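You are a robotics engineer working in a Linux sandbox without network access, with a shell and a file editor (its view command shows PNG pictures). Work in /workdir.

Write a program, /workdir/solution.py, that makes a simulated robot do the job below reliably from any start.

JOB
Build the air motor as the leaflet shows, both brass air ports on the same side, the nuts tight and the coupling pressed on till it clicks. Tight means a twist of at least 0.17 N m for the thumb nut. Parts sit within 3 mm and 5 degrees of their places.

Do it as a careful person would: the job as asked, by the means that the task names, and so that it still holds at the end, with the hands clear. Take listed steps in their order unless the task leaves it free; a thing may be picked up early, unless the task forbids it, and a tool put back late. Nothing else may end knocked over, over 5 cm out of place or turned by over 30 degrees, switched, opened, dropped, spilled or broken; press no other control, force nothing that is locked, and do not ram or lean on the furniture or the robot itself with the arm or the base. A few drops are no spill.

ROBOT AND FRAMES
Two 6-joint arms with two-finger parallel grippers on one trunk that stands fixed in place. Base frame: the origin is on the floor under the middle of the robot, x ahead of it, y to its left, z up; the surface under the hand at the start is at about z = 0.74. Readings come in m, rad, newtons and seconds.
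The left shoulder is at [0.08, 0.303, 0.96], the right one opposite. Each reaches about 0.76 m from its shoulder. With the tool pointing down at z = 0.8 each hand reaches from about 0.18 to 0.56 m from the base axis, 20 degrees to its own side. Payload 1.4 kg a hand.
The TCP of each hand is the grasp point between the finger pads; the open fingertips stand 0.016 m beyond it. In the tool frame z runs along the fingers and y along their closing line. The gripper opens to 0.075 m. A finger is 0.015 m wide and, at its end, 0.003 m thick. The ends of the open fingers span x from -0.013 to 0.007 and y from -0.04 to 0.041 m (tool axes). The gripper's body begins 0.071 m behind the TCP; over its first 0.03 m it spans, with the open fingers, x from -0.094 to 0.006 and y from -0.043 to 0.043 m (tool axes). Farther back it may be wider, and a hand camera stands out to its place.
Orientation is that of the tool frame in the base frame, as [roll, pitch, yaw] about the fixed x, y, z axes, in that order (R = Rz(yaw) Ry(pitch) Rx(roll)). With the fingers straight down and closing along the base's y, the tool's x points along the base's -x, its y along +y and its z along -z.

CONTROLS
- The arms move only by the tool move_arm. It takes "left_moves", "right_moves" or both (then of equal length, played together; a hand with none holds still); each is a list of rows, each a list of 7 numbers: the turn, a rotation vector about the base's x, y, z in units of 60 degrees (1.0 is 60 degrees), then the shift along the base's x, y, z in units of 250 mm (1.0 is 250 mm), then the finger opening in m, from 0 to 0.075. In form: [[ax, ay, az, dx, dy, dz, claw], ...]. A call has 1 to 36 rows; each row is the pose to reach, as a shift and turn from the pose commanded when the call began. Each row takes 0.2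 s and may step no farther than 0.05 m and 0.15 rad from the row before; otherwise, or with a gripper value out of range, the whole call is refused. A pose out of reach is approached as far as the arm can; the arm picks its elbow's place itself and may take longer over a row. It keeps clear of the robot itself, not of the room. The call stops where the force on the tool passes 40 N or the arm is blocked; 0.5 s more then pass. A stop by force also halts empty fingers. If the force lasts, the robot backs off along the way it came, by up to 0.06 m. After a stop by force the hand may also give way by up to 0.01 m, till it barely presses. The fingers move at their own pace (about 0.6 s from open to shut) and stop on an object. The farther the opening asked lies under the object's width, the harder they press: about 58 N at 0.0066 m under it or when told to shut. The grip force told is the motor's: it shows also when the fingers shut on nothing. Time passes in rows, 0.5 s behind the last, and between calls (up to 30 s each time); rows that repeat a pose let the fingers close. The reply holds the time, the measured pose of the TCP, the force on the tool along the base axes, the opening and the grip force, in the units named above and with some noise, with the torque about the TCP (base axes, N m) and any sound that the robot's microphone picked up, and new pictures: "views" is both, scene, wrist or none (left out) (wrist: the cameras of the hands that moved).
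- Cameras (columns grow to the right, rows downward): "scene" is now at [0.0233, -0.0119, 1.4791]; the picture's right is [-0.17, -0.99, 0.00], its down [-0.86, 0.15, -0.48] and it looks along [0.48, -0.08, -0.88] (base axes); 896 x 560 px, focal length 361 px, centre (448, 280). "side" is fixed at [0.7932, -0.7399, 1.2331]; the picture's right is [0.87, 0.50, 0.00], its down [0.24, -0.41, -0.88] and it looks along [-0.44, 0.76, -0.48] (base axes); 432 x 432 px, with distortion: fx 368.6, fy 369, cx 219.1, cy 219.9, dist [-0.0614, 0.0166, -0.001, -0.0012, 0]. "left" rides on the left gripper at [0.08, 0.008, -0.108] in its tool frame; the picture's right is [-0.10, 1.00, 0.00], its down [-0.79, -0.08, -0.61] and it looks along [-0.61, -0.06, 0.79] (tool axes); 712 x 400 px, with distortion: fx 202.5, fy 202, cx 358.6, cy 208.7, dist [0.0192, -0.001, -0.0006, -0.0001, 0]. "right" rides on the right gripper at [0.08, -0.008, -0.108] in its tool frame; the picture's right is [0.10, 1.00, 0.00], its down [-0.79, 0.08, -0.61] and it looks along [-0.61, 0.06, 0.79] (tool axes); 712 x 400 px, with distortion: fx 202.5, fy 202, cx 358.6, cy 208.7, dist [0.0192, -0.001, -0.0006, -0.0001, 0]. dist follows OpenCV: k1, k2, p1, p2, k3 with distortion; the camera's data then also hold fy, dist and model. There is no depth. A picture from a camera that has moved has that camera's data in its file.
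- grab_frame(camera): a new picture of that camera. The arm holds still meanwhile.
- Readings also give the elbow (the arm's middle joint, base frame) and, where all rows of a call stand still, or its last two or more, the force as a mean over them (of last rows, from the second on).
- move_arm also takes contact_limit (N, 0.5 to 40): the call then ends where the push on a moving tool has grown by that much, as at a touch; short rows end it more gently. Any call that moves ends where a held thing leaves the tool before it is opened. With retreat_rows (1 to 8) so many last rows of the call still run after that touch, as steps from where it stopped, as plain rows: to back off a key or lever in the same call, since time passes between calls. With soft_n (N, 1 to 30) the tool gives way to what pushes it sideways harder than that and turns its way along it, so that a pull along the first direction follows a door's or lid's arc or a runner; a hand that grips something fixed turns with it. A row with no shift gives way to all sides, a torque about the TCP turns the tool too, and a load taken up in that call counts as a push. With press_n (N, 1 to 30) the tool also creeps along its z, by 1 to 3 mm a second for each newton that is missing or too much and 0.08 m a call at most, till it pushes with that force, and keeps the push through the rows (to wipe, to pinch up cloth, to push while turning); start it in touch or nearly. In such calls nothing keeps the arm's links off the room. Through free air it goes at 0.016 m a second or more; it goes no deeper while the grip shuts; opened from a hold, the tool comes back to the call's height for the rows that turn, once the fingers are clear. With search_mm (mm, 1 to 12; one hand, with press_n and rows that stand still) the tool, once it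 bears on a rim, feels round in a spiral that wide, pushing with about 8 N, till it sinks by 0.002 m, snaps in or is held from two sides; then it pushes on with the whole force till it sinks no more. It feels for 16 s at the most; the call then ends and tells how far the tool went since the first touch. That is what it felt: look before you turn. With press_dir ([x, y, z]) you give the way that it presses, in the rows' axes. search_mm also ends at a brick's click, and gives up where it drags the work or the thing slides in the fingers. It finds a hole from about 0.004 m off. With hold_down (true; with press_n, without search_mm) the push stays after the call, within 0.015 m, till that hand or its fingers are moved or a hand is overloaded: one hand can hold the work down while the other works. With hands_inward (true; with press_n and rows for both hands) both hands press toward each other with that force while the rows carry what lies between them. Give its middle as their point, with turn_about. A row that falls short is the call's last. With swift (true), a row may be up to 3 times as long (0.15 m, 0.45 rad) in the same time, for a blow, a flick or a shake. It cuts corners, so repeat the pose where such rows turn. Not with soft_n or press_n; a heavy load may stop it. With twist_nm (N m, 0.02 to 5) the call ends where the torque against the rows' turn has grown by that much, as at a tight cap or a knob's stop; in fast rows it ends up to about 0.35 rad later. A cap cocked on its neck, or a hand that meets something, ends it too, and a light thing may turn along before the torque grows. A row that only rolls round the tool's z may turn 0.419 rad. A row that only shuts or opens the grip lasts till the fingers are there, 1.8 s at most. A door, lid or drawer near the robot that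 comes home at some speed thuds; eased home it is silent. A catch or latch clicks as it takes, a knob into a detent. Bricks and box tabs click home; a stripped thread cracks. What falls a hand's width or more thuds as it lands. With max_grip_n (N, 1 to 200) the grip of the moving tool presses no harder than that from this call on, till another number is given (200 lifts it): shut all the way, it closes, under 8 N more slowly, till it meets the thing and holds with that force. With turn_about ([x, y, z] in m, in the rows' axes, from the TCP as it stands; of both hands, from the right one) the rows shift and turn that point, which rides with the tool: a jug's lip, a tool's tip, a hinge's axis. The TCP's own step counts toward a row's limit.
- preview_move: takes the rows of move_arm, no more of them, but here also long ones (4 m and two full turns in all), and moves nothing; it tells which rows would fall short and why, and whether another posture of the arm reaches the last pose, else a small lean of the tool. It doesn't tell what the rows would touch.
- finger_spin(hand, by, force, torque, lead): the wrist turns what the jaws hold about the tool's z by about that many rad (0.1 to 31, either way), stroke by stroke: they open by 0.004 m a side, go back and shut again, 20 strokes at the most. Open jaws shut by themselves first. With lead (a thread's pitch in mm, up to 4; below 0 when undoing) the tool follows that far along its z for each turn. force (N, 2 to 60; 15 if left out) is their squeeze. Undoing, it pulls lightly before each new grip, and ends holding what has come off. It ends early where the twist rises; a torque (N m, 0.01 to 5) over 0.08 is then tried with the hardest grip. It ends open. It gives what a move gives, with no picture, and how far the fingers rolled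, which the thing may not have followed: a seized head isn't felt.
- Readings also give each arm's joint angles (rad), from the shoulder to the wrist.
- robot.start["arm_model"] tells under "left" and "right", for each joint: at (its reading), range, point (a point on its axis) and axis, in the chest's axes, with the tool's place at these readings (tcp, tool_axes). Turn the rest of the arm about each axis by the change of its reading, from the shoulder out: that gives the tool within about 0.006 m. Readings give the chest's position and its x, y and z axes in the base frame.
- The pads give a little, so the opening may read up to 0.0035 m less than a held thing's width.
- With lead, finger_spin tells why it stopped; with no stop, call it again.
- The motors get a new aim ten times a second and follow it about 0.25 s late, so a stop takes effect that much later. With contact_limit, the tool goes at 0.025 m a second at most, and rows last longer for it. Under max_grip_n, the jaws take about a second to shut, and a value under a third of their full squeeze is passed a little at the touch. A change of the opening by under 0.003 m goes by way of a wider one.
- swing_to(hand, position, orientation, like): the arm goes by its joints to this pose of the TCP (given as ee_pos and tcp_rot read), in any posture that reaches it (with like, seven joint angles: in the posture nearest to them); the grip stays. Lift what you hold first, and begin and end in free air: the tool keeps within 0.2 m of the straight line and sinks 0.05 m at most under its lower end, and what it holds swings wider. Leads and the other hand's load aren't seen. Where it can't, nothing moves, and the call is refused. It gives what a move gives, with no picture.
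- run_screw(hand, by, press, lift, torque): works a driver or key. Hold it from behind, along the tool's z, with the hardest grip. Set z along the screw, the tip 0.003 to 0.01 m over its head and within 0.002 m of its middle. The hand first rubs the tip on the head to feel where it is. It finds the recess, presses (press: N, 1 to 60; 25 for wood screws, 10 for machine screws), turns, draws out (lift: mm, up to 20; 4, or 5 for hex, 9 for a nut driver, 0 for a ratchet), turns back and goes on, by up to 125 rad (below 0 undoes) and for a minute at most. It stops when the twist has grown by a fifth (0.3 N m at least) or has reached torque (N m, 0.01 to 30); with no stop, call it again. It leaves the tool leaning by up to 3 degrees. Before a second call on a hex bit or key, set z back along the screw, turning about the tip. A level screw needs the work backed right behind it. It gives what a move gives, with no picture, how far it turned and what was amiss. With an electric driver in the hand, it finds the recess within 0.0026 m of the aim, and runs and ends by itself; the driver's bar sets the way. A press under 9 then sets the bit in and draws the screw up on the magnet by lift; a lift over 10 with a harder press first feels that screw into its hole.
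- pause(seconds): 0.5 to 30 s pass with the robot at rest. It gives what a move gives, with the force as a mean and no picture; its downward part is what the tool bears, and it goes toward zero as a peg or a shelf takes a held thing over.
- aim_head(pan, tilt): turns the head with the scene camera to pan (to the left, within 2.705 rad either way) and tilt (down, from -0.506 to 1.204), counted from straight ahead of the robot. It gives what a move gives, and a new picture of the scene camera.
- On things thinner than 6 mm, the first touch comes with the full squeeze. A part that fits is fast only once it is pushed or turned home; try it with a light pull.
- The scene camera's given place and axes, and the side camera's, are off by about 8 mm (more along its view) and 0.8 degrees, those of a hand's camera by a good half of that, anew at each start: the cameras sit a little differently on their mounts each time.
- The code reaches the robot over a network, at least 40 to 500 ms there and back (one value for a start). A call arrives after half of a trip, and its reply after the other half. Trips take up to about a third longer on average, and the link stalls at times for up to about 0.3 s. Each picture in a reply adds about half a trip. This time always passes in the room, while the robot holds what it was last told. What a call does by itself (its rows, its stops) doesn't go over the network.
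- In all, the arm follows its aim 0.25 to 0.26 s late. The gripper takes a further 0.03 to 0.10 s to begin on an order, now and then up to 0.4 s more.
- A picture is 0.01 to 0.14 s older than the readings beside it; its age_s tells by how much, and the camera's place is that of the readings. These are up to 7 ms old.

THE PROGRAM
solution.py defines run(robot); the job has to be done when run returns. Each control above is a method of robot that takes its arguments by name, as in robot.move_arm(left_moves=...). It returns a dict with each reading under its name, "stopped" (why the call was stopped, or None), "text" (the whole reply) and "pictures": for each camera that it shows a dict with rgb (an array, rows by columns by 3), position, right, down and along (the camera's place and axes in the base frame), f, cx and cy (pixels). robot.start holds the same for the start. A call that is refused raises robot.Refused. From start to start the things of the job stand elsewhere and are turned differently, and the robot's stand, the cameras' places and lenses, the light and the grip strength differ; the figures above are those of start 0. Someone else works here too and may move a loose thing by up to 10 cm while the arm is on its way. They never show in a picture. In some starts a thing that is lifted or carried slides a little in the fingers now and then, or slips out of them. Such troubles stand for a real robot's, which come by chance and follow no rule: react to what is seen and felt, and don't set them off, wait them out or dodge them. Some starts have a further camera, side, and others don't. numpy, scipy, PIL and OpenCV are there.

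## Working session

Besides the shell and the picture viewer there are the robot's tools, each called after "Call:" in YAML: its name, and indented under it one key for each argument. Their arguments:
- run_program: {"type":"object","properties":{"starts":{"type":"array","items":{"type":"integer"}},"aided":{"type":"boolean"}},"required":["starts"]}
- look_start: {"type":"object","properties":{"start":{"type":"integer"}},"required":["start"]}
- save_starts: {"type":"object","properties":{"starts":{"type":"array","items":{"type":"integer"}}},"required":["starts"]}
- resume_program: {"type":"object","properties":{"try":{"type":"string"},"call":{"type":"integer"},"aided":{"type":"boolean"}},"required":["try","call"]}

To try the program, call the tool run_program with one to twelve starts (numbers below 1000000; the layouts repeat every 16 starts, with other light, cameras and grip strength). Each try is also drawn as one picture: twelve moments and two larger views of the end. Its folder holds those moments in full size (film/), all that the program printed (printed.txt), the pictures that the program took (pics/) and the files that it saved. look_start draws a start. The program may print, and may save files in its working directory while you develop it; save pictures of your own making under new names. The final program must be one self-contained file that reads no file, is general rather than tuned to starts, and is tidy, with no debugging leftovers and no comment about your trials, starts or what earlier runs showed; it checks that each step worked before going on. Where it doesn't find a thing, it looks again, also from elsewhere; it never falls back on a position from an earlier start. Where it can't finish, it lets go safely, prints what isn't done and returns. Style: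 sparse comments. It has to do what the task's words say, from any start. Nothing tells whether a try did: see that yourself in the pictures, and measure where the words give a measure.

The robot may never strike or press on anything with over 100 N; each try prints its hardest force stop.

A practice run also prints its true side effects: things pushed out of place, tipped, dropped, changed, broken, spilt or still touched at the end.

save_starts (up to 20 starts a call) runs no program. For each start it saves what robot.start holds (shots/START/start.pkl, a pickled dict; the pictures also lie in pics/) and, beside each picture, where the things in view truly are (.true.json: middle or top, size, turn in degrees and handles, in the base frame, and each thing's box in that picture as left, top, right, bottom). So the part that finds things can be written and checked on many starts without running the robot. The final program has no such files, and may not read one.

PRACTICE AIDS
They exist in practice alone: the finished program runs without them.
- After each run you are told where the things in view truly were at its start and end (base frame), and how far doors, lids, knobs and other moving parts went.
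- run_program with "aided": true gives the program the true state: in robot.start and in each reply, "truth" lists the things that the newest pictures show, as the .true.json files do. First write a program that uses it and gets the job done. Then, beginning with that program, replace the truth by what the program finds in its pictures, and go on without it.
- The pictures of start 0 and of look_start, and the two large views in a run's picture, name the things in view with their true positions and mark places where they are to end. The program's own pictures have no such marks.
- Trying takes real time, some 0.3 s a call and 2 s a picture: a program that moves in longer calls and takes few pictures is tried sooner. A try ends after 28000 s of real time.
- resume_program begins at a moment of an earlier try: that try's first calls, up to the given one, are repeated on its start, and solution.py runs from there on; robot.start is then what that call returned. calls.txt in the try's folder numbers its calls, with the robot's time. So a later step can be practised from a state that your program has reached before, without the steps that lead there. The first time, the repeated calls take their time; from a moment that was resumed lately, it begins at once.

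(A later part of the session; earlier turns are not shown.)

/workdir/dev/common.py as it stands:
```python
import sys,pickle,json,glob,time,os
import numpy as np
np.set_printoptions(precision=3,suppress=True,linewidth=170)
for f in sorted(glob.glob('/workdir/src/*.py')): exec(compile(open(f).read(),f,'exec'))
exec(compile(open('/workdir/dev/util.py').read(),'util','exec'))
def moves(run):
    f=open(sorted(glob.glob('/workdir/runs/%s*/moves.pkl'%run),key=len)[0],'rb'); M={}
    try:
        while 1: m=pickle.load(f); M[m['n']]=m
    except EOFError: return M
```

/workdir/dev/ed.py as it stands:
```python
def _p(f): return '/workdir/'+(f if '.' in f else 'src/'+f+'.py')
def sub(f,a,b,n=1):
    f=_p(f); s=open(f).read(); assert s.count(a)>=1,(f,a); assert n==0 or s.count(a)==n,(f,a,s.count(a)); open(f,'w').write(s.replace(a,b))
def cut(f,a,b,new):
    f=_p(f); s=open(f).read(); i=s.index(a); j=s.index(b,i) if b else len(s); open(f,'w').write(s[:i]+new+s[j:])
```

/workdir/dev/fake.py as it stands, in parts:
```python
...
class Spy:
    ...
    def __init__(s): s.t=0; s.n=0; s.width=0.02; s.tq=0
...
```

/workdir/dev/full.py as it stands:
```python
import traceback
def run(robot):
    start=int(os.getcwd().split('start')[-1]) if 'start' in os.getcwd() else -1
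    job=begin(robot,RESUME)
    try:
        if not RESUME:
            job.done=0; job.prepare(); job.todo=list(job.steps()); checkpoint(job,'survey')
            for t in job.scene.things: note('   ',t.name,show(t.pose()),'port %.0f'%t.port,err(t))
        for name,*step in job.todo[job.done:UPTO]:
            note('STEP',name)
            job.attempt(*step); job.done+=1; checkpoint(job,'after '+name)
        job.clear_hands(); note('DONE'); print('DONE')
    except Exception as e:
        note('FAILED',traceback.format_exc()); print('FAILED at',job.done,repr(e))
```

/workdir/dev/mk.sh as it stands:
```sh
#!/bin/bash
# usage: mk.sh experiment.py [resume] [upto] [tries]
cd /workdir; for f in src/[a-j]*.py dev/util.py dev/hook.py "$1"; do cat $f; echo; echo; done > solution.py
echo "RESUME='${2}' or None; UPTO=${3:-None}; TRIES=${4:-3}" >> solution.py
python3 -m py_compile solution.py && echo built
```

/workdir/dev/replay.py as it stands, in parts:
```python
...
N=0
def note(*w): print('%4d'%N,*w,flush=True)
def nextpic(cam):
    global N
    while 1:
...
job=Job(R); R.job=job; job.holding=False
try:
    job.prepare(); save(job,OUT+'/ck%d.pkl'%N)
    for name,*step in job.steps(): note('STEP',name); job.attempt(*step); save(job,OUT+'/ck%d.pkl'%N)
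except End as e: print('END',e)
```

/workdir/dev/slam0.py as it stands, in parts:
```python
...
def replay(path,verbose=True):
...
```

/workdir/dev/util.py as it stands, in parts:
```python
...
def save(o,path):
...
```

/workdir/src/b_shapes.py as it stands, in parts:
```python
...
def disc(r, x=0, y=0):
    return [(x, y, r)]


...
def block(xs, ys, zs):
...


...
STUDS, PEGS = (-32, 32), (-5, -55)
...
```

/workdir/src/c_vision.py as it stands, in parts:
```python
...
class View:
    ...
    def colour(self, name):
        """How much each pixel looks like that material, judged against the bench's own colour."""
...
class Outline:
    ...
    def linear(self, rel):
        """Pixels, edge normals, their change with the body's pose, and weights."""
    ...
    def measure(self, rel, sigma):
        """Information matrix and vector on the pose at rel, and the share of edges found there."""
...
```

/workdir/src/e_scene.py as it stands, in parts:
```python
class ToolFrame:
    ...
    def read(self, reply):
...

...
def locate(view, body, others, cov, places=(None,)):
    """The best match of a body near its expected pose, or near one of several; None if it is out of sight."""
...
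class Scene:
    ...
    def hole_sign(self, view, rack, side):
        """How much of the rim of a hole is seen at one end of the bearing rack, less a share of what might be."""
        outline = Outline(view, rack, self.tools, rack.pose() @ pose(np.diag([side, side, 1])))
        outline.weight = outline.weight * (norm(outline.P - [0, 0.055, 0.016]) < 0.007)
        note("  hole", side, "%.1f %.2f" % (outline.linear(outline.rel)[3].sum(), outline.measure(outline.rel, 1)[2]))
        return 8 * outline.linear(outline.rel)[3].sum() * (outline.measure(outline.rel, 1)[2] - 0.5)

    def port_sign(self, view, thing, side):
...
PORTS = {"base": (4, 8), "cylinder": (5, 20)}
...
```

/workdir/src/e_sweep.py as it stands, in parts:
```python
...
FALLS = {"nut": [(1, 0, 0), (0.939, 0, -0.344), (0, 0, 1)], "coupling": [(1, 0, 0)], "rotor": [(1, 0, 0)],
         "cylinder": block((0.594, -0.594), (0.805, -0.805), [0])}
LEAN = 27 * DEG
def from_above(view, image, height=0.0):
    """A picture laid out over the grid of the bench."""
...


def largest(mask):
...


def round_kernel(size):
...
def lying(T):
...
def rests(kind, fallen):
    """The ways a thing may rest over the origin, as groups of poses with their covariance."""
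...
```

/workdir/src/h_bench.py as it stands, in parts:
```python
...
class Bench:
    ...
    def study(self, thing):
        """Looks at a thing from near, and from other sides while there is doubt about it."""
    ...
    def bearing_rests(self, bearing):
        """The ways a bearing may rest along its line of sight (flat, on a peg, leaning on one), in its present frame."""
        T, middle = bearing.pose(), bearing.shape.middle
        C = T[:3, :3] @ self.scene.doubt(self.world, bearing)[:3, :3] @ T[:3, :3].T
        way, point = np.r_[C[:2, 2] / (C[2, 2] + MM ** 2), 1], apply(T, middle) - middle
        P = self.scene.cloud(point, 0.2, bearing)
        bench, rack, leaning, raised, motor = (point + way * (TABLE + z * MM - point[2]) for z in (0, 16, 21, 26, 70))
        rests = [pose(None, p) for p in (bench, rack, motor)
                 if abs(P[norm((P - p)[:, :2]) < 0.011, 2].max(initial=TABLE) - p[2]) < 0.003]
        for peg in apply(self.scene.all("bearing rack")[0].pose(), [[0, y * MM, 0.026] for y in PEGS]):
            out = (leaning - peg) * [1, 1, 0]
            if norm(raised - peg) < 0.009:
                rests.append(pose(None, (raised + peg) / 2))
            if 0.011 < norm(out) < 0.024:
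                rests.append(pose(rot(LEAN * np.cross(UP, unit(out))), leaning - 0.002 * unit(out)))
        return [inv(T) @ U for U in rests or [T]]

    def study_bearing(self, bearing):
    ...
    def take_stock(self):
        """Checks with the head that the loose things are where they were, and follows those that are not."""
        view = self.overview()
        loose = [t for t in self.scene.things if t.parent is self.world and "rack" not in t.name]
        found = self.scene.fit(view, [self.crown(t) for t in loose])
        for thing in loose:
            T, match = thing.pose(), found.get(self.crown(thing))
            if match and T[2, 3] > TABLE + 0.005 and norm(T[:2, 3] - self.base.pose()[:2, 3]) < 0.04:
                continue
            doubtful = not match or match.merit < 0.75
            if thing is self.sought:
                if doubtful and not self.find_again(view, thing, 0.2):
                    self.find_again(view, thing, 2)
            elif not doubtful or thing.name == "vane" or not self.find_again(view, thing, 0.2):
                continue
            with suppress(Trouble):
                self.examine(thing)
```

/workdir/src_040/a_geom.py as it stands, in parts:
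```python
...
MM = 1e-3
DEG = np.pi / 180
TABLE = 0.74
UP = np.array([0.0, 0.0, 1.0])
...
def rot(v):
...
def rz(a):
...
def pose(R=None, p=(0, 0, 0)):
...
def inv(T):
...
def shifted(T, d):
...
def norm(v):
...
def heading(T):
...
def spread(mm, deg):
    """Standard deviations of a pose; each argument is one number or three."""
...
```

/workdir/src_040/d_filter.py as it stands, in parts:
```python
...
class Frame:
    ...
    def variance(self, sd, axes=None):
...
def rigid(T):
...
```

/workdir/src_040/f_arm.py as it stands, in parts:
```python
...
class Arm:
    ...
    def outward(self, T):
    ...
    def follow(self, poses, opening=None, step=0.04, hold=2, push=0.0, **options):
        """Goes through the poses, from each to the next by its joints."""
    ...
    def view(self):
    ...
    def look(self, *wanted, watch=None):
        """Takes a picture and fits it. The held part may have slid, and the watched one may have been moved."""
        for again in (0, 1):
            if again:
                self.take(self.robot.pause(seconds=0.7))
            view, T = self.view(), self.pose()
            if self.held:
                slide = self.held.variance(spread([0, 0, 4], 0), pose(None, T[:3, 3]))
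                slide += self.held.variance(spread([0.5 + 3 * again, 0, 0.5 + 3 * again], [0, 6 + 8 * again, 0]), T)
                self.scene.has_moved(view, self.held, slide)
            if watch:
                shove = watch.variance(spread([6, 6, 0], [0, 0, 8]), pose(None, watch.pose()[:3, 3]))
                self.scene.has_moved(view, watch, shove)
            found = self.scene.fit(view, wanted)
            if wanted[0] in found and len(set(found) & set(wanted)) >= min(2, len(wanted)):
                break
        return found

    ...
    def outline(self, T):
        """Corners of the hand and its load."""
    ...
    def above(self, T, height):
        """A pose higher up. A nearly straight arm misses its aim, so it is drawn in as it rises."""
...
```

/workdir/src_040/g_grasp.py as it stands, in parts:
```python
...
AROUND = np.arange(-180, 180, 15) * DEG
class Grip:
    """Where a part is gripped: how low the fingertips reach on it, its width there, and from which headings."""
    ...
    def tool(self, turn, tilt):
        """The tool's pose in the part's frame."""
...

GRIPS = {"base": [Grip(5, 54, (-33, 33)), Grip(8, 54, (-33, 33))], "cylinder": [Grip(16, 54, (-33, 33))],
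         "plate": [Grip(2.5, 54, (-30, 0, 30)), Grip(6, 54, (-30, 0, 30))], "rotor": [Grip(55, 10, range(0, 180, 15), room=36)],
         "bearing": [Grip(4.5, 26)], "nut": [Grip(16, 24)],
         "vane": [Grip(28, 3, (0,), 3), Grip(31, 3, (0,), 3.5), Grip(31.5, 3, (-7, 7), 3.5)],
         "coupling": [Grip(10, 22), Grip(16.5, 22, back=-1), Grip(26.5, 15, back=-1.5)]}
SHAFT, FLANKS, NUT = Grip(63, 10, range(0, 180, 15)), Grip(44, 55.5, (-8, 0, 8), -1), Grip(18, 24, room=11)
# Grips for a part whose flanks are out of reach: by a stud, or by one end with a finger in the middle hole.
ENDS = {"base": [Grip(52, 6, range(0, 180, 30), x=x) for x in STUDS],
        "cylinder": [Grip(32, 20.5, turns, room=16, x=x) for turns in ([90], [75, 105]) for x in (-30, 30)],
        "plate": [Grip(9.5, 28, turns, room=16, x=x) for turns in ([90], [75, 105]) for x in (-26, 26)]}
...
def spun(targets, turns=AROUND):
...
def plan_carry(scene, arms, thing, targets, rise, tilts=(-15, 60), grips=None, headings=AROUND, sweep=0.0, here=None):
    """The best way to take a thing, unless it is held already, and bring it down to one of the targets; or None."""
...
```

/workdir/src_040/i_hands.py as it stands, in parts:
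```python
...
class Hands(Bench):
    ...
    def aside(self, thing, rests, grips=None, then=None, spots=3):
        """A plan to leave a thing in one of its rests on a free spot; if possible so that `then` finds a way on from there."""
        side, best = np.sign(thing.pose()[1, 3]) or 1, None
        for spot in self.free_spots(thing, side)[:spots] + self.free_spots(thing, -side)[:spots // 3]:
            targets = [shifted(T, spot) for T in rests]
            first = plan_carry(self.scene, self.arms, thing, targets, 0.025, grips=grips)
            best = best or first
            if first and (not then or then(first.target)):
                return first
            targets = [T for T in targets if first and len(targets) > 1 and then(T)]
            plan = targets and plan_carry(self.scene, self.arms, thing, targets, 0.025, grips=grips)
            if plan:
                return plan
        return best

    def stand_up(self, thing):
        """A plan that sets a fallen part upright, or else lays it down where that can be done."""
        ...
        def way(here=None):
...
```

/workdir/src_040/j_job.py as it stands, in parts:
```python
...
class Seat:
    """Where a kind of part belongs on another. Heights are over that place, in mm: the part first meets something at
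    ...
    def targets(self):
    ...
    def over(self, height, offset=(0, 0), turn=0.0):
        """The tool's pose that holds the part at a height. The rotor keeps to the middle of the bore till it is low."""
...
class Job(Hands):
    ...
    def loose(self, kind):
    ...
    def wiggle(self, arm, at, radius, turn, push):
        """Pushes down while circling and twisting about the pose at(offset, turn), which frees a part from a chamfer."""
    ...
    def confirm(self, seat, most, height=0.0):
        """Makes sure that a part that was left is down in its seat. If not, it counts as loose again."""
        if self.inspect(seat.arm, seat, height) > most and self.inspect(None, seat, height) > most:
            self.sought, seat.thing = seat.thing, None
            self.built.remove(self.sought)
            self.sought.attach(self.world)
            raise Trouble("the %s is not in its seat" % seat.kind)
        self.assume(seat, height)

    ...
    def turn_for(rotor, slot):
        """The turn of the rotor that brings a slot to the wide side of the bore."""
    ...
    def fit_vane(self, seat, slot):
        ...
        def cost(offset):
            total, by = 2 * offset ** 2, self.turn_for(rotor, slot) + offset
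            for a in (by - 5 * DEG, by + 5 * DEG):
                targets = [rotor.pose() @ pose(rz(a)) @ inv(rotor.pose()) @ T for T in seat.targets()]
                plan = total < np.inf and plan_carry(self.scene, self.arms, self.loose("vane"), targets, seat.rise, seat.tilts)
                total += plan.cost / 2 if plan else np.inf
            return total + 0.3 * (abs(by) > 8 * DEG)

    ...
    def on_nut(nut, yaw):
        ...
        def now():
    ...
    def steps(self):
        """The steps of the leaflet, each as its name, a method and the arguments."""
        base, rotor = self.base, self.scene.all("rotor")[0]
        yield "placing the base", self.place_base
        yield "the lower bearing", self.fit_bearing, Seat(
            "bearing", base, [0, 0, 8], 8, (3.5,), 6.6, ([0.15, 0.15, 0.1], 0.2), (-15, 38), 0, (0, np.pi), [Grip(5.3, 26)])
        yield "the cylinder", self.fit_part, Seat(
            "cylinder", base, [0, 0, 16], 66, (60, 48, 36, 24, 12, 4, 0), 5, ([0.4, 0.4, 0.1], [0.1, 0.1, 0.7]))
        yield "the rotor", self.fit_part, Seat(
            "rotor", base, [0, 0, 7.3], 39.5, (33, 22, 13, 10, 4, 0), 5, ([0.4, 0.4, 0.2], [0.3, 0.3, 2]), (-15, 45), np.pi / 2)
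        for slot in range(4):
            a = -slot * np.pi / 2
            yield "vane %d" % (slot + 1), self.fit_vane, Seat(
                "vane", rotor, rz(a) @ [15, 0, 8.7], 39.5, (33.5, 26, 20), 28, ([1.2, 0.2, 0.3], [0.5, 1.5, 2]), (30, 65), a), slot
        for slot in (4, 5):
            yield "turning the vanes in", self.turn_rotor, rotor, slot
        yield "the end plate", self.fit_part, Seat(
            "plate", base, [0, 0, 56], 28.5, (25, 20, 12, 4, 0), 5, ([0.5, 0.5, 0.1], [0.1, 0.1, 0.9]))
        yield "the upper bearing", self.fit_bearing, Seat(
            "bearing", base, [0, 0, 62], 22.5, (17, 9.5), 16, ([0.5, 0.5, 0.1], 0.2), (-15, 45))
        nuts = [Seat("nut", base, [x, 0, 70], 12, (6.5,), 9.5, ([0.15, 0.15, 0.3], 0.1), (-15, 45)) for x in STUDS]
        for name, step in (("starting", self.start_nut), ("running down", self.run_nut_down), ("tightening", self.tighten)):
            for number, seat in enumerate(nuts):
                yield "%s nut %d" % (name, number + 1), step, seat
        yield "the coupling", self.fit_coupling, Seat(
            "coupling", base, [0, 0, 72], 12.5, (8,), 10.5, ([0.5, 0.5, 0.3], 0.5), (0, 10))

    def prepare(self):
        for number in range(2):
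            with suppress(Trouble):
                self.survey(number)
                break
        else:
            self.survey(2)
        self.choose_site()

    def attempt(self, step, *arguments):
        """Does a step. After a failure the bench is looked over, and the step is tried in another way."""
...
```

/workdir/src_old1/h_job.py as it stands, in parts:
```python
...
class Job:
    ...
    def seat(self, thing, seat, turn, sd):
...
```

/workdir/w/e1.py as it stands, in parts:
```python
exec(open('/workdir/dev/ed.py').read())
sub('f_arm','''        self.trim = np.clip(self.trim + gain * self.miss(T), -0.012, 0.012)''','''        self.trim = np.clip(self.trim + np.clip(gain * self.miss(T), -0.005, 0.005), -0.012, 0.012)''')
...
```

```bash
cd /workdir && sed -i "s#glob.glob('/workdir/src/\*.py')#glob.glob('/workdir/'+os.environ.get('SRC','src')+'/*.py')#" dev/common.py && python3 - <<'E'
s=open('/workdir/dev/replay.py').read()
s=s.replace("def note(*w): print('%4d'%N,*w,flush=True)","def note(*w):\n    print('%4d'%N,*w,flush=True)\n    if w[0]=='TROUBLE': save(job,OUT+'/tr%d.pkl'%N)")
s=s.replace("job.prepare(); save(job,OUT+'/ck%d.pkl'%N)\n    for name,*step in job.steps(): note('STEP',name); job.attempt(*step); save(job,OUT+'/ck%d.pkl'%N)",
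"job.prepare(); job.done=0; job.todo=list(job.steps()); save(job,OUT+'/ck%d.pkl'%N)\n    for name,*step in job.todo: note('STEP',name); job.attempt(*step); job.done+=1; save(job,OUT+'/ck%d.pkl'%N)")
open('/workdir/dev/replay.py','w').write(s)
E
SRC=src_040 timeout 570 python3 dev/replay.py 040_start212 > /tmp/r212.txt 2>&1; tail -60 /tmp/r212.txt | cut -c1-220
```

```text
 388 DIVERGED: skipped 388_left wanted scene
 391 DIVERGED: skipped 391_left wanted scene
 395 DIVERGED: skipped 395_left wanted scene
 402 DIVERGED: skipped 402_left wanted scene
 405 DIVERGED: skipped 405_right wanted scene
 407 DIVERGED: skipped 407_right wanted scene
 410 DIVERGED: skipped 410_right wanted scene
 414 DIVERGED: skipped 414_right wanted scene
 417 DIVERGED: skipped 417_right wanted scene
 421 DIVERGED: skipped 421_right wanted scene
 424 DIVERGED: skipped 424_right wanted scene
 427 DIVERGED: skipped 427_right wanted scene
 431 DIVERGED: skipped 431_right wanted scene
 440 DIVERGED: skipped 440_right wanted scene
 443 DIVERGED: skipped 443_left wanted scene
 446 DIVERGED: skipped 446_left wanted scene
 451 DIVERGED: skipped 451_left wanted scene
 457 DIVERGED: skipped 457_left wanted scene
 459 DIVERGED: skipped 459_left wanted scene
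 462 DIVERGED: skipped 462_left wanted scene
 466 DIVERGED: skipped 466_left wanted scene
 472 DIVERGED: skipped 472_left wanted scene
 476 DIVERGED: skipped 476_right wanted scene
 479 DIVERGED: skipped 479_right wanted scene
 483 DIVERGED: skipped 483_right wanted scene
 486 DIVERGED: skipped 486_right wanted scene
 488 DIVERGED: skipped 488_right wanted scene
 492 DIVERGED: skipped 492_right wanted scene
 505 DIVERGED: skipped 505_right wanted scene
 508 DIVERGED: skipped 508_left wanted scene
 511 DIVERGED: skipped 511_left wanted scene
 515 DIVERGED: skipped 515_left wanted scene
 518 DIVERGED: skipped 518_left wanted scene
 522 DIVERGED: skipped 522_left wanted scene
 525 DIVERGED: skipped 525_left wanted scene
 529 DIVERGED: skipped 529_left wanted scene
 533 DIVERGED: skipped 533_left wanted scene
 535 DIVERGED: skipped 535_left wanted scene
 539 DIVERGED: skipped 539_left wanted scene
 549 DIVERGED: skipped 549_left wanted scene
 556 DIVERGED: skipped 556_left wanted scene
 558 DIVERGED: skipped 558_left wanted scene
 560 DIVERGED: skipped 560_left wanted scene
 569 DIVERGED: skipped 569_left wanted scene
 571 DIVERGED: skipped 571_left wanted scene
 573 DIVERGED: skipped 573_left wanted scene
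 581 DIVERGED: skipped 581_left wanted scene
 583 DIVERGED: skipped 583_left wanted scene
 584 DIVERGED: skipped 584_left wanted scene
 586 DIVERGED: skipped 586_left wanted scene
 588 DIVERGED: skipped 588_left wanted scene
 590 DIVERGED: skipped 590_left wanted scene
 596   look h bear* 0.58/0.00/0 bear* 0.54/0.00/0 base* 0.63/0.07/1 coup* 0.90/0.56/0 nut* 0.86/0.78/0 vane 0.55/0.41/9 bear 0.90/0.73/0 MISS cylinder plate nut rotor vane vane vane vane | dcyl [0.0, 0.0, 0.0, -0.0, 0.1,
 596   FOUND plate [431.3, -53.0, 740.1] yaw 26.8 lean 0.1 -> [368.2, 3.2, 740.0] yaw 90.0 lean 0.0 0.98
 596   look h plat* 0.69/0.65/0  | dpla [-0.2, -0.3, -0.0, -0.0, -0.0, -2.7] at [368.5, 3.0, 740.0]
 597 DIVERGED: skipped 597_scene wanted left
 598 DIVERGED: skipped 598_scene wanted left
 599 DIVERGED: skipped 599_scene wanted left
 600 DIVERGED: skipped 600_scene wanted left
END no more pictures
```

```bash
cd /workdir && python3 - <<'E'
exec(open('dev/ed.py').read())
sub('f_arm','''                shove = watch.variance(spread([6, 6, 0], [0, 0, 8]), pose(None, watch.pose()[:3, 3]))
''','''                shove = watch.variance(spread([6, 6, 5 * (watch.name == "bearing")], [0, 0, 8]), upright(watch))
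''')
sub('j_job','''            self.sought, seat.thing = seat.thing, None
            self.built.remove(self.sought)
''','''            self.sought, seat.thing = seat.thing, seat.thing if seat.kind == "bearing" else None
            self.built.remove(self.sought)
''')
sub('h_bench','''            if match and T[2, 3] > TABLE + 0.005 and norm(T[:2, 3] - self.base.pose()[:2, 3]) < 0.04:
                continue
            doubtful = not match or match.merit < 0.75
''','''            doubtful = not match or match.merit < 0.75
            on_motor = T[2, 3] > TABLE + 0.005 and norm(T[:2, 3] - self.base.pose()[:2, 3]) < 0.04
            if on_motor and match and not (doubtful and thing.name == "bearing"):
                continue
''')
sub('h_bench','''        return [inv(T) @ U for U in rests or [T]]
''','''        if self.built:
            axis = self.base.pose()[:3, 3]
            nearest = point + way * ((axis - point)[:2] @ way[:2]) / (way[:2] @ way[:2] + 1e-6)
            if norm((nearest - axis)[:2]) < 0.005 and TABLE < nearest[2] < TABLE + 0.09:
                rests.append(pose(None, nearest))
        return [inv(T) @ U for U in rests or [T]]
''')
sub('h_bench','''"""The ways a bearing may rest along its line of sight (flat, on a peg, leaning on one), in its present frame."""''',
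'''"""Where along its line of sight a bearing may rest: flat, on or against a peg, or in the motor."""''')
sub('f_arm','''upright(watch))''','''at(watch.pose()))''')
E
grep -n "pose(None, [a-z_.]*pose()\[:3, 3\])\|pose(None, T\[:3, 3\])\|\bat\b *[(=,]" src/*.py; sed -n 56,110p src/a_geom.py; awk 'length>120' src/*.py | grep -v "note(" | wc -l;  awk 'length>130' src/*.py | grep -v "note("
```

```text
src/c_vision.py:186:        at = self.view.pixels(apply(self.rel, centre))
src/f_arm.py:135:                slide = self.held.variance(spread([0, 0, 4], 0), pose(None, T[:3, 3]))
src/f_arm.py:139:                shove = watch.variance(spread([6, 6, 5 * (watch.name == "bearing")], [0, 0, 8]), at(watch.pose()))
src/h_bench.py:65:        thing.loosen(spread([20, 20, 8], [3, 3, 0]) if thing.name == "bearing" else sd, pose(None, T[:3, 3]))
src/i_hands.py:121:        thing.loosen(spread([1, 1, 3], [3, 3, 1.5]), pose(None, thing.pose()[:3, 3]))
src/j_job.py:77:    def wiggle(self, arm, at, radius, turn, push):
src/j_job.py:78:        """Pushes down while circling and twisting about the pose at(offset, turn), which frees a part from a chamfer."""
src/j_job.py:81:        poses = [at(r * rz(a)[:2, 0], turn * np.sin(a * 2 / 3)) for a, r in zip(angles, radii)]
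src/j_job.py:299:        return pose(None, nut.pose()[:3, 3]) @ NUT.tool(yaw, 0)
def apply(T, P):
    return np.asarray(P) @ T[:3, :3].T + T[:3, 3]


def shifted(T, d):
    return pose(T[:3, :3], T[:3, 3] + d)


def nudge(T, d):
    return T @ pose(rot(d[3:]), d[:3])


def twist(A, B):
    D = inv(A) @ B
    return np.r_[D[:3, 3], rotvec(D[:3, :3])]


def blend(A, B, t):
    return nudge(A, t * twist(A, B))


def adjoint(T):
    A = np.zeros((6, 6))
    A[:3, :3] = A[3:, 3:] = T[:3, :3]
    A[:3, 3:] = np.cross(T[:3, 3], T[:3, :3].T).T
    return A


def norm(v):
    return np.linalg.norm(v, axis=-1)


def unit(v):
    return v / np.maximum(norm(v), 1e-12)[..., None]


def wrap(a, period=2 * np.pi):
    return (a + period / 2) % period - period / 2


def heading(T):
    return np.arctan2(T[1, 0], T[0, 0])


def lean(T):
    return np.arccos(np.clip(T[2, 2], -1, 1))


def ramp(x, lo, hi):
    return np.clip((x - lo) / (hi - lo), 0, 1)


def spread(mm, deg):
    """Standard deviations of a pose; each argument is one number or three."""
    return np.r_[np.broadcast_to(mm, 3) * MM, np.broadcast_to(deg, 3) * DEG]
33
        near = [t for t in self.scene.things if t.name in ("cylinder", "plate", "nut", "coupling") and t not in (thing, *self.built)
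                plan = self.aside(mover, rests, None, way) or mover.name in ENDS and self.aside(mover, rests, ENDS[mover.name], way)
                "vane", rotor, rz(a) @ [15, 0, 8.7], 39.5, (33.5, 26, 20), 28, ([1.2, 0.2, 0.3], [0.5, 1.5, 2]), (30, 65), a), slot
```

```bash
cd /workdir && python3 - <<'E'
exec(open('dev/ed.py').read())
sub('a_geom','''def nudge(T, d):''','''def unturned(T):
    return pose(None, T[:3, 3])


def nudge(T, d):''')
sub('f_arm','at(watch.pose())','unturned(watch.pose())')
sub('f_arm','pose(None, T[:3, 3])','unturned(T)')
sub('h_bench','pose(None, T[:3, 3])','unturned(T)')
sub('i_hands','pose(None, thing.pose()[:3, 3])','unturned(thing.pose())')
sub('j_job','pose(None, nut.pose()[:3, 3])','unturned(nut.pose())')
E
awk 'length>120 && !/note\(/ {print FILENAME":"FNR":"$0}' src/*.py
```

```text
src/b_shapes.py:143:    BODY = [np.array(b) * MM for b in (block((-94, 7), (-48, 48), (-66, -101)), block((-84, -4), (-40, 40), (-101, -215)),
src/b_shapes.py:172:        body = (z < -0.056) & (y < np.maximum(0.029, 0.047 - self.gap / 2)) & ((z > -0.105) | (y < 0.035 - self.gap / 2))
src/b_shapes.py:217:    "bearing": Shape("red", [(disc(12.8), 0, 8, 0.6)], [(disc(5.4), 0, 8, 0.6)], rings=[(disc(7.05), 8), (disc(11.1), 8)]),
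src/e_scene.py:38:                  (0.5 * points[3] + 0.4 * hand - 0.9 * points[2]) / 0.25, (hand - points[3]) / 0.1, (hand - points[4]) / 0.1]
src/e_scene.py:216:        T, eye, (half, level) = thing.pose() @ pose(np.diag([side, side, 1])), view.camera.pose()[:3, 3], PORTS[thing.name]
src/e_scene.py:225:        mask = cv2.fillConvexPoly(np.zeros(view.size[::-1], np.uint8), cv2.convexHull(np.round(rim).astype(np.int32)), 1)
src/e_sweep.py:50:    leaflet = largest(notch * cv2.dilate((from_above(view, view.colour("white")) > 0.5).astype(np.uint8), round_kernel(0.1)))
src/e_sweep.py:111:        poses = poses * fallen + [pose(rot(LEAN * v), UP * 0.02) for v in (0 * UP, *(rz(a)[0] for a in np.arange(6) * np.pi / 3))]
src/f_arm.py:17:    return rigid(pose(np.array([[-0.0975 * s, -0.7866, -0.6097], [0.9952, -0.077 * s, -0.0597 * s], [0, -0.6126, 0.7904]]),
src/f_arm.py:177:            options = [shifted(self.above(T, need / steps), k * 0.004 * self.outward(T)) for k in (*range(0, -14, -1), 1, 2, 3)]
src/g_grasp.py:23:        return [(1.5 * tilt ** 2 + 0.3 * (tilt < 0), [self.tool(a, tilt) for a in (AROUND if self.turns is None else self.turns)])
src/g_grasp.py:40:         "plate": [Grip(2.5, 54, (-30, 0, 30)), Grip(6, 54, (-30, 0, 30))], "rotor": [Grip(55, 10, range(0, 180, 15), room=36)],
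src/g_grasp.py:51:WEIGHTS = {"base": 4.0, "cylinder": 1.7, "plate": 2.5, "rotor": 2.5, "bearing": 0.2, "vane": 0.0, "nut": 0.4, "coupling": 0.3}
src/g_grasp.py:94:            turns = [0] if thing.shape.period or lying(targets[0]) else np.subtract(headings, heading(inv(thing.rel)) + np.pi)
src/h_bench.py:59:        self.filter.constrain(self.world, thing, lambda T: [T[2, 3] - level, *T[:2, :3] @ down], [0.05 * MM, 1e-3, 1e-3])
src/h_bench.py:96:        for thing in sorted(scene.things[:-4], key=lambda t: (t.name != "cylinder", t.name == "bearing", t.pose()[1, 3])):
src/h_bench.py:174:            matches = [locate(view, bearing, scene.things + scene.tools, np.diag(sd ** 2), [bearing.pose() @ T]) for T in rests]
src/i_hands.py:148:        """A plan to leave a thing in one of its rests on a free spot; if possible so that `then` finds a way on from there."""
src/i_hands.py:185:        near = [t for t in self.scene.things if t.name in ("cylinder", "plate", "nut", "coupling") and t not in (thing, *self.built)
src/i_hands.py:191:                rests, way = spun([np.eye(4)], AROUND[::2] if mover.shape.period else [0]), then if mover is thing else None
src/i_hands.py:192:                plan = self.aside(mover, rests, None, way) or mover.name in ENDS and self.aside(mover, rests, ENDS[mover.name], way)
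src/i_hands.py:204:                if arm.held and arm.held.name != "vane" and (arm.held is not thing or isinstance(arm.grip, Pinch) or not way()):
src/j_job.py:7:    def __init__(self, kind, on, place, entry, stages, enough, play, tilts=(-15, 30), turn=0.0, headings=AROUND, grips=None):
src/j_job.py:78:        """Pushes down while circling and twisting about the pose at(offset, turn), which frees a part from a chamfer."""
src/j_job.py:92:                self.wiggle(arm, lambda *way: seat.over(height, *way), radius, (1.5 if seat.thing.shape.period else 6) * DEG, 2)
src/j_job.py:174:        self.site = pose(rz(np.pi / 2), min(np.array(block((0.32, 0.34, 0.36), np.linspace(-0.04, 0.04, 5), [TABLE])), key=cost))
src/j_job.py:196:        """With nuts on it the motor is too tall to be lifted by its base, so it is slid back, or else left where it is."""
src/j_job.py:274:                plan = total < np.inf and plan_carry(self.scene, self.arms, self.loose("vane"), targets, seat.rise, seat.tilts)
src/j_job.py:310:        reply = arm.follow([shifted(self.on_nut(nut, a), UP * lead * (a - start) / (2 * np.pi)) for a in steps], **options)
src/j_job.py:429:            "bearing", base, [0, 0, 8], 8, (3.5,), 6.6, ([0.15, 0.15, 0.1], 0.2), (-15, 38), 0, (0, np.pi), [Grip(5.3, 26)])
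src/j_job.py:433:            "rotor", base, [0, 0, 7.3], 39.5, (33, 22, 13, 10, 4, 0), 5, ([0.4, 0.4, 0.2], [0.3, 0.3, 2]), (-15, 45), np.pi / 2)
src/j_job.py:437:                "vane", rotor, rz(a) @ [15, 0, 8.7], 39.5, (33.5, 26, 20), 28, ([1.2, 0.2, 0.3], [0.5, 1.5, 2]), (30, 65), a), slot
src/j_job.py:445:        for name, step in (("starting", self.start_nut), ("running down", self.run_nut_down), ("tightening", self.tighten)):
```

```bash
cd /workdir && cp -r src /tmp/src_before_tidy && python3 - <<'E'
exec(open('dev/ed.py').read())
sub('b_shapes','''    BODY = [np.array(b) * MM for b in (block((-94, 7), (-48, 48), (-66, -101)), block((-84, -4), (-40, 40), (-101, -215)),
''','''    BODY = [np.array(b) * MM for b in (block((-94, 7), (-48, 48), (-66, -101)),
                                       block((-84, -4), (-40, 40), (-101, -215)),
''')
sub('b_shapes','''        body = (z < -0.056) & (y < np.maximum(0.029, 0.047 - self.gap / 2)) & ((z > -0.105) | (y < 0.035 - self.gap / 2))
        return finger | body
''','''        body = (z < -0.056) & (y < np.maximum(0.029, 0.047 - self.gap / 2))
        return finger | body & ((z > -0.105) | (y < 0.035 - self.gap / 2))
''')
sub('b_shapes','''[(disc(5.4), 0, 8, 0.6)], rings=''','''[(disc(5.4), 0, 8, 0.6)],
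                     rings=''')
sub('e_scene','''                  (0.5 * points[3] + 0.4 * hand - 0.9 * points[2]) / 0.25, (hand - points[3]) / 0.1, (hand - points[4]) / 0.1]
''','''                  (0.5 * points[3] + 0.4 * hand - 0.9 * points[2]) / 0.25,
                  (hand - points[3]) / 0.1, (hand - points[4]) / 0.1]
''')
sub('e_scene','''        T, eye, (half, level) = thing.pose() @ pose(np.diag([side, side, 1])), view.camera.pose()[:3, 3], PORTS[thing.name]
''','''        T, eye = thing.pose() @ pose(np.diag([side, side, 1])), view.camera.pose()[:3, 3]
        half, level = PORTS[thing.name]
''')
sub('e_scene','''        mask = cv2.fillConvexPoly(np.zeros(view.size[::-1], np.uint8), cv2.convexHull(np.round(rim).astype(np.int32)), 1)
''','''        mask = np.zeros(view.size[::-1], np.uint8)
        cv2.fillConvexPoly(mask, cv2.convexHull(np.round(rim).astype(np.int32)), 1)
''')
sub('e_sweep','''    leaflet = largest(notch * cv2.dilate((from_above(view, view.colour("white")) > 0.5).astype(np.uint8), round_kernel(0.1)))
''','''    white = (from_above(view, view.colour("white")) > 0.5).astype(np.uint8)
    leaflet = largest(notch * cv2.dilate(white, round_kernel(0.1)))
''')
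sub('e_sweep','''        poses = poses * fallen + [pose(rot(LEAN * v), UP * 0.02) for v in (0 * UP, *(rz(a)[0] for a in np.arange(6) * np.pi / 3))]
''','''        axes = [0 * UP, *(rz(a)[0] for a in np.arange(6) * np.pi / 3)]
        poses = poses * fallen + [pose(rot(LEAN * axis), UP * 0.02) for axis in axes]
''')
sub('f_arm','''    return rigid(pose(np.array([[-0.0975 * s, -0.7866, -0.6097], [0.9952, -0.077 * s, -0.0597 * s], [0, -0.6126, 0.7904]]),
                      [0.08, 0.008 * s, -0.1066]))
''','''    axes = np.array([[-0.0975 * s, -0.7866, -0.6097], [0.9952, -0.077 * s, -0.0597 * s], [0, -0.6126, 0.7904]])
    return rigid(pose(axes, [0.08, 0.008 * s, -0.1066]))
''')
sub('f_arm','''            options = [shifted(self.above(T, need / steps), k * 0.004 * self.outward(T)) for k in (*range(0, -14, -1), 1, 2, 3)]
''','''            options = [shifted(self.above(T, need / steps), k * 0.004 * self.outward(T))
                       for k in (*range(0, -14, -1), 1, 2, 3)]
''')
sub('g_grasp','''        return [(1.5 * tilt ** 2 + 0.3 * (tilt < 0), [self.tool(a, tilt) for a in (AROUND if self.turns is None else self.turns)])
''','''        turns = AROUND if self.turns is None else self.turns
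        return [(1.5 * tilt ** 2 + 0.3 * (tilt < 0), [self.tool(a, tilt) for a in turns])
''')
cut('g_grasp','GRIPS = {','SHAFT, FLANKS','''GRIPS = {"base": [Grip(5, 54, (-33, 33)), Grip(8, 54, (-33, 33))],
         "cylinder": [Grip(16, 54, (-33, 33))],
         "plate": [Grip(2.5, 54, (-30, 0, 30)), Grip(6, 54, (-30, 0, 30))],
         "rotor": [Grip(55, 10, range(0, 180, 15), room=36)],
         "bearing": [Grip(4.5, 26)],
         "nut": [Grip(16, 24)],
         "vane": [Grip(28, 3, (0,), 3), Grip(31, 3, (0,), 3.5), Grip(31.5, 3, (-7, 7), 3.5)],
         "coupling": [Grip(10, 22), Grip(16.5, 22, back=-1), Grip(26.5, 15, back=-1.5)]}
''')
sub('g_grasp','''"bearing": 0.2, "vane": 0.0, "nut"''','''"bearing": 0.2, "vane": 0.0,
           "nut"''')
sub('g_grasp','''            turns = [0] if thing.shape.period or lying(targets[0]) else np.subtract(headings, heading(inv(thing.rel)) + np.pi)
''','''            fixed = thing.shape.period or lying(targets[0])
            turns = [0] if fixed else np.subtract(headings, heading(inv(thing.rel)) + np.pi)
''')
sub('h_bench','''*T[:2, :3] @ down], [0.05 * MM, 1e-3, 1e-3])''','''*T[:2, :3] @ down],
                              [0.05 * MM, 1e-3, 1e-3])''')
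sub('h_bench','''        for thing in sorted(scene.things[:-4], key=lambda t: (t.name != "cylinder", t.name == "bearing", t.pose()[1, 3])):
            self.study(thing)
''','''        for thing in sorted(scene.things, key=lambda t: (t.name != "cylinder", t.name == "bearing", t.pose()[1, 3])):
            if thing.name != "vane":
                self.study(thing)
''')
sub('h_bench','''            matches = [locate(view, bearing, scene.things + scene.tools, np.diag(sd ** 2), [bearing.pose() @ T]) for T in rests]
''','''            matches = [locate(view, bearing, scene.things + scene.tools, np.diag(sd ** 2), [bearing.pose() @ T])
                       for T in rests]
''')
sub('i_hands','''"""A plan to leave a thing in one of its rests on a free spot; if possible so that `then` finds a way on from there."""''','''"""A plan to leave a thing on a free spot, if possible so that `then` finds a way on from there."""''')
cut('i_hands','        near = [t for t in self.scene.things if t.name in ("cylinder"','            if plan:\n                return self.move','''        near = [t for t in self.scene.things if t.name in ("cylinder", "plate", "nut", "coupling")
                and t not in (thing, *self.built)
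                and norm(t.pose()[:2, 3] - thing.pose()[:2, 3]) < t.shape.span + thing.shape.span + 0.03]
        for mover in (thing, *near):
            if lying(mover.pose()) and mover.name in FALLS:
                plan = self.stand_up(mover)
            else:
                rests = spun([np.eye(4)], AROUND[::2] if mover.shape.period else [0])
                way = then if mover is thing else None
                plan = self.aside(mover, rests, None, way)
                if not plan and mover.name in ENDS:
                    plan = self.aside(mover, rests, ENDS[mover.name], way)
''')
sub('i_hands','''                if arm.held and arm.held.name != "vane" and (arm.held is not thing or isinstance(arm.grip, Pinch) or not way()):
''','''                if arm.held and arm.held.name != "vane" \\
                        and (arm.held is not thing or isinstance(arm.grip, Pinch) or not way()):
''')
sub('j_job','''    def __init__(self, kind, on, place, entry, stages, enough, play, tilts=(-15, 30), turn=0.0, headings=AROUND, grips=None):
''','''    def __init__(self, kind, on, place, entry, stages, enough, play,
                 tilts=(-15, 30), turn=0.0, headings=AROUND, grips=None):
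''')
sub('j_job','''"""Pushes down while circling and twisting about the pose at(offset, turn), which frees a part from a chamfer."""''','''"""Pushes down while circling and twisting about at(offset, turn), which frees a part from a chamfer."""''')
sub('j_job','''                self.wiggle(arm, lambda *way: seat.over(height, *way), radius, (1.5 if seat.thing.shape.period else 6) * DEG, 2)
''','''                turn = (1.5 if seat.thing.shape.period else 6) * DEG
                self.wiggle(arm, lambda *way: seat.over(height, *way), radius, turn, 2)
''')
sub('j_job','''        self.site = pose(rz(np.pi / 2), min(np.array(block((0.32, 0.34, 0.36), np.linspace(-0.04, 0.04, 5), [TABLE])), key=cost))
''','''        spots = np.array(block((0.32, 0.34, 0.36), np.linspace(-0.04, 0.04, 5), [TABLE]))
        self.site = pose(rz(np.pi / 2), min(spots, key=cost))
''')
sub('j_job','''"""With nuts on it the motor is too tall to be lifted by its base, so it is slid back, or else left where it is."""''','''"""With nuts on it the motor is too tall to be lifted by its base, so it is slid back if that can be done."""''')
sub('j_job','''            total, by = 2 * offset ** 2, self.turn_for(rotor, slot) + offset
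''','''            total, by, vane = 2 * offset ** 2, self.turn_for(rotor, slot) + offset, self.loose("vane")
''')
sub('j_job','''plan_carry(self.scene, self.arms, self.loose("vane"), targets, seat.rise, seat.tilts)''','''plan_carry(self.scene, self.arms, vane, targets, seat.rise, seat.tilts)''')
sub('j_job','''        reply = arm.follow([shifted(self.on_nut(nut, a), UP * lead * (a - start) / (2 * np.pi)) for a in steps], **options)
        return reply, start - now()
''','''        poses = [shifted(self.on_nut(nut, a), UP * lead * (a - start) / (2 * np.pi)) for a in steps]
        return arm.follow(poses, **options), start - now()
''')
cut('j_job','''        yield "the lower bearing"''','''    def prepare''','''        yield "the lower bearing", self.fit_bearing, Seat(
            "bearing", base, [0, 0, 8], 8, (3.5,), 6.6, ([0.15, 0.15, 0.1], 0.2),
            tilts=(-15, 38), headings=(0, np.pi), grips=[Grip(5.3, 26)])
        yield "the cylinder", self.fit_part, Seat(
            "cylinder", base, [0, 0, 16], 66, (60, 48, 36, 24, 12, 4, 0), 5, ([0.4, 0.4, 0.1], [0.1, 0.1, 0.7]))
        yield "the rotor", self.fit_part, Seat(
            "rotor", base, [0, 0, 7.3], 39.5, (33, 22, 13, 10, 4, 0), 5, ([0.4, 0.4, 0.2], [0.3, 0.3, 2]),
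            tilts=(-15, 45), turn=np.pi / 2)
        for slot in range(4):
            a = -slot * np.pi / 2
            yield "vane %d" % (slot + 1), self.fit_vane, Seat(
                "vane", rotor, rz(a) @ [15, 0, 8.7], 39.5, (33.5, 26, 20), 28, ([1.2, 0.2, 0.3], [0.5, 1.5, 2]),
                tilts=(30, 65), turn=a), slot
        for slot in (4, 5):
            yield "turning the vanes in", self.turn_rotor, rotor, slot
        yield "the end plate", self.fit_part, Seat(
            "plate", base, [0, 0, 56], 28.5, (25, 20, 12, 4, 0), 5, ([0.5, 0.5, 0.1], [0.1, 0.1, 0.9]))
        yield "the upper bearing", self.fit_bearing, Seat(
            "bearing", base, [0, 0, 62], 22.5, (17, 9.5), 16, ([0.5, 0.5, 0.1], 0.2), tilts=(-15, 45))
        nuts = [Seat("nut", base, [x, 0, 70], 12, (6.5,), 9.5, ([0.15, 0.15, 0.3], 0.1), tilts=(-15, 45))
                for x in STUDS]
        stages = {"starting": self.start_nut, "running down": self.run_nut_down, "tightening": self.tighten}
        for name, step in stages.items():
            for number, seat in enumerate(nuts):
                yield "%s nut %d" % (name, number + 1), step, seat
        yield "the coupling", self.fit_coupling, Seat(
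            "coupling", base, [0, 0, 72], 12.5, (8,), 10.5, ([0.5, 0.5, 0.3], 0.5), tilts=(0, 10))

''')
sub('e_scene','''        return 8 * outline.linear(outline.rel)[3].sum() * (outline.measure(outline.rel, 1)[2] - 0.5)
''','''        size, share = outline.linear(outline.rel)[3].sum(), outline.measure(outline.rel, 1)[2]
        return 8 * size * (share - 0.5)
''')
sub('e_scene','''        note("  hole", side, "%.1f %.2f" % (outline.linear(outline.rel)[3].sum(), outline.measure(outline.rel, 1)[2]))
''','')
E
awk 'length>120 && !/note\(/ {print FILENAME":"FNR":"$0}' src/*.py; cat dev/cks.txt | head -20; timeout 500 python3 dev/fake.py $(head -4 dev/cks.txt) | cut -c1-200
```

```text
runs/030_start10/ck26.pkl runs/030_start13/ck30.pkl runs/030_start3/ck31.pkl runs/030_start6/ck27.pkl runs/030_start9/ck35.pkl runs/031_start1/ck32.pkl runs/031_start12/ck26.pkl runs/032_start11/ck32.pkl runs/032_start14/ck25.pkl runs/032_start15/ck29.pkl runs/032_start2/ck23.pkl runs/032_start4/ck26.pkl runs/032_start5/ck25.pkl runs/032_start7/ck34.pkl runs/032_start8/ck24.pkl
030_start10 ok 50s cpu, 1072s, 560 calls [340.0, 0.0] baL0 beL0 cyL1 roL0 vaR60 vaR60 vaR62 vaR64 plL0 beL0 nuR20 nuL30 coL10 relays 0
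030_start13 ok 46s cpu, 1056s, 550 calls [340.0, 0.0] baL10 beL28 cyL0 roL30 vaR30 vaR30 vaR30 vaR30 plR0 beL0 nuR20 nuR20 coL0 relays 0
030_start3 ok 40s cpu, 1072s, 567 calls [340.0, -20.0] baL0 beL20 cyR10 roL0 vaR30 vaR30 vaR30 vaR30 plR0 beL28 nuR0 nuR10 coL52 coL10 relays 1
030_start6 ok 41s cpu, 1045s, 550 calls [360.0, -40.0] baL38 beL0 cyL10 roL0 vaR30 vaR30 vaR30 vaR30 plR0 beL0 nuR0 nuR20 coR0 relays 0
030_start9 ok 38s cpu, 1064s, 553 calls [340.0, 0.0] baR10 beL20 cyR0 roL38 vaR30 vaR30 vaR30 vaR30 plR0 beL0 nuR10 nuR0 coL0 relays 0
031_start1 ok 49s cpu, 1096s, 578 calls [320.0, -40.0] baL38 beL0 cyL10 roL0 vaR30 vaR30 vaR30 vaR30 plR0 beL27 nuR10 nuL20 coL30 coL10 relays 1
031_start12 ok 48s cpu, 1060s, 553 calls [340.0, 0.0] baR38 beL0 cyR0 roL0 vaR30 vaR30 vaR30 vaR30 plR0 beL10 nuR30 nuR20 coL10 relays 0
032_start11 ok 47s cpu, 1047s, 551 calls [340.0, 0.0] baR0 beL0 cyL0 roL20 vaR30 vaR30 vaR30 vaR30 plR30 beL0 nuL10 nuR10 coL0 relays 0
032_start14 ok 49s cpu, 1047s, 549 calls [340.0, -20.0] baL10 beL0 cyL0 roL0 vaR30 vaR30 vaR30 vaR30 plR0 beL0 nuR10 nuR10 coL0 relays 0
032_start15 ok 47s cpu, 1083s, 567 calls [340.0, 0.0] plR0 baL10 beL0 cyL10 roL0 vaR30 vaR30 vaR30 vaR30 plR0 beL18 nuL10 nuR30 coL10 relays 0
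032_start2 ok 30s cpu, 1080s, 565 calls [340.0, 0.0] plL0 baL10 beL0 cyL10 roL20 vaR30 vaR30 vaR30 vaR30 plL0 beL0 nuR0 nuL38 coL0 relays 0
```

```bash
cd /workdir && dev/mk.sh dev/full.py "" None 6 && cp -r src src_045
```

```text
built
```

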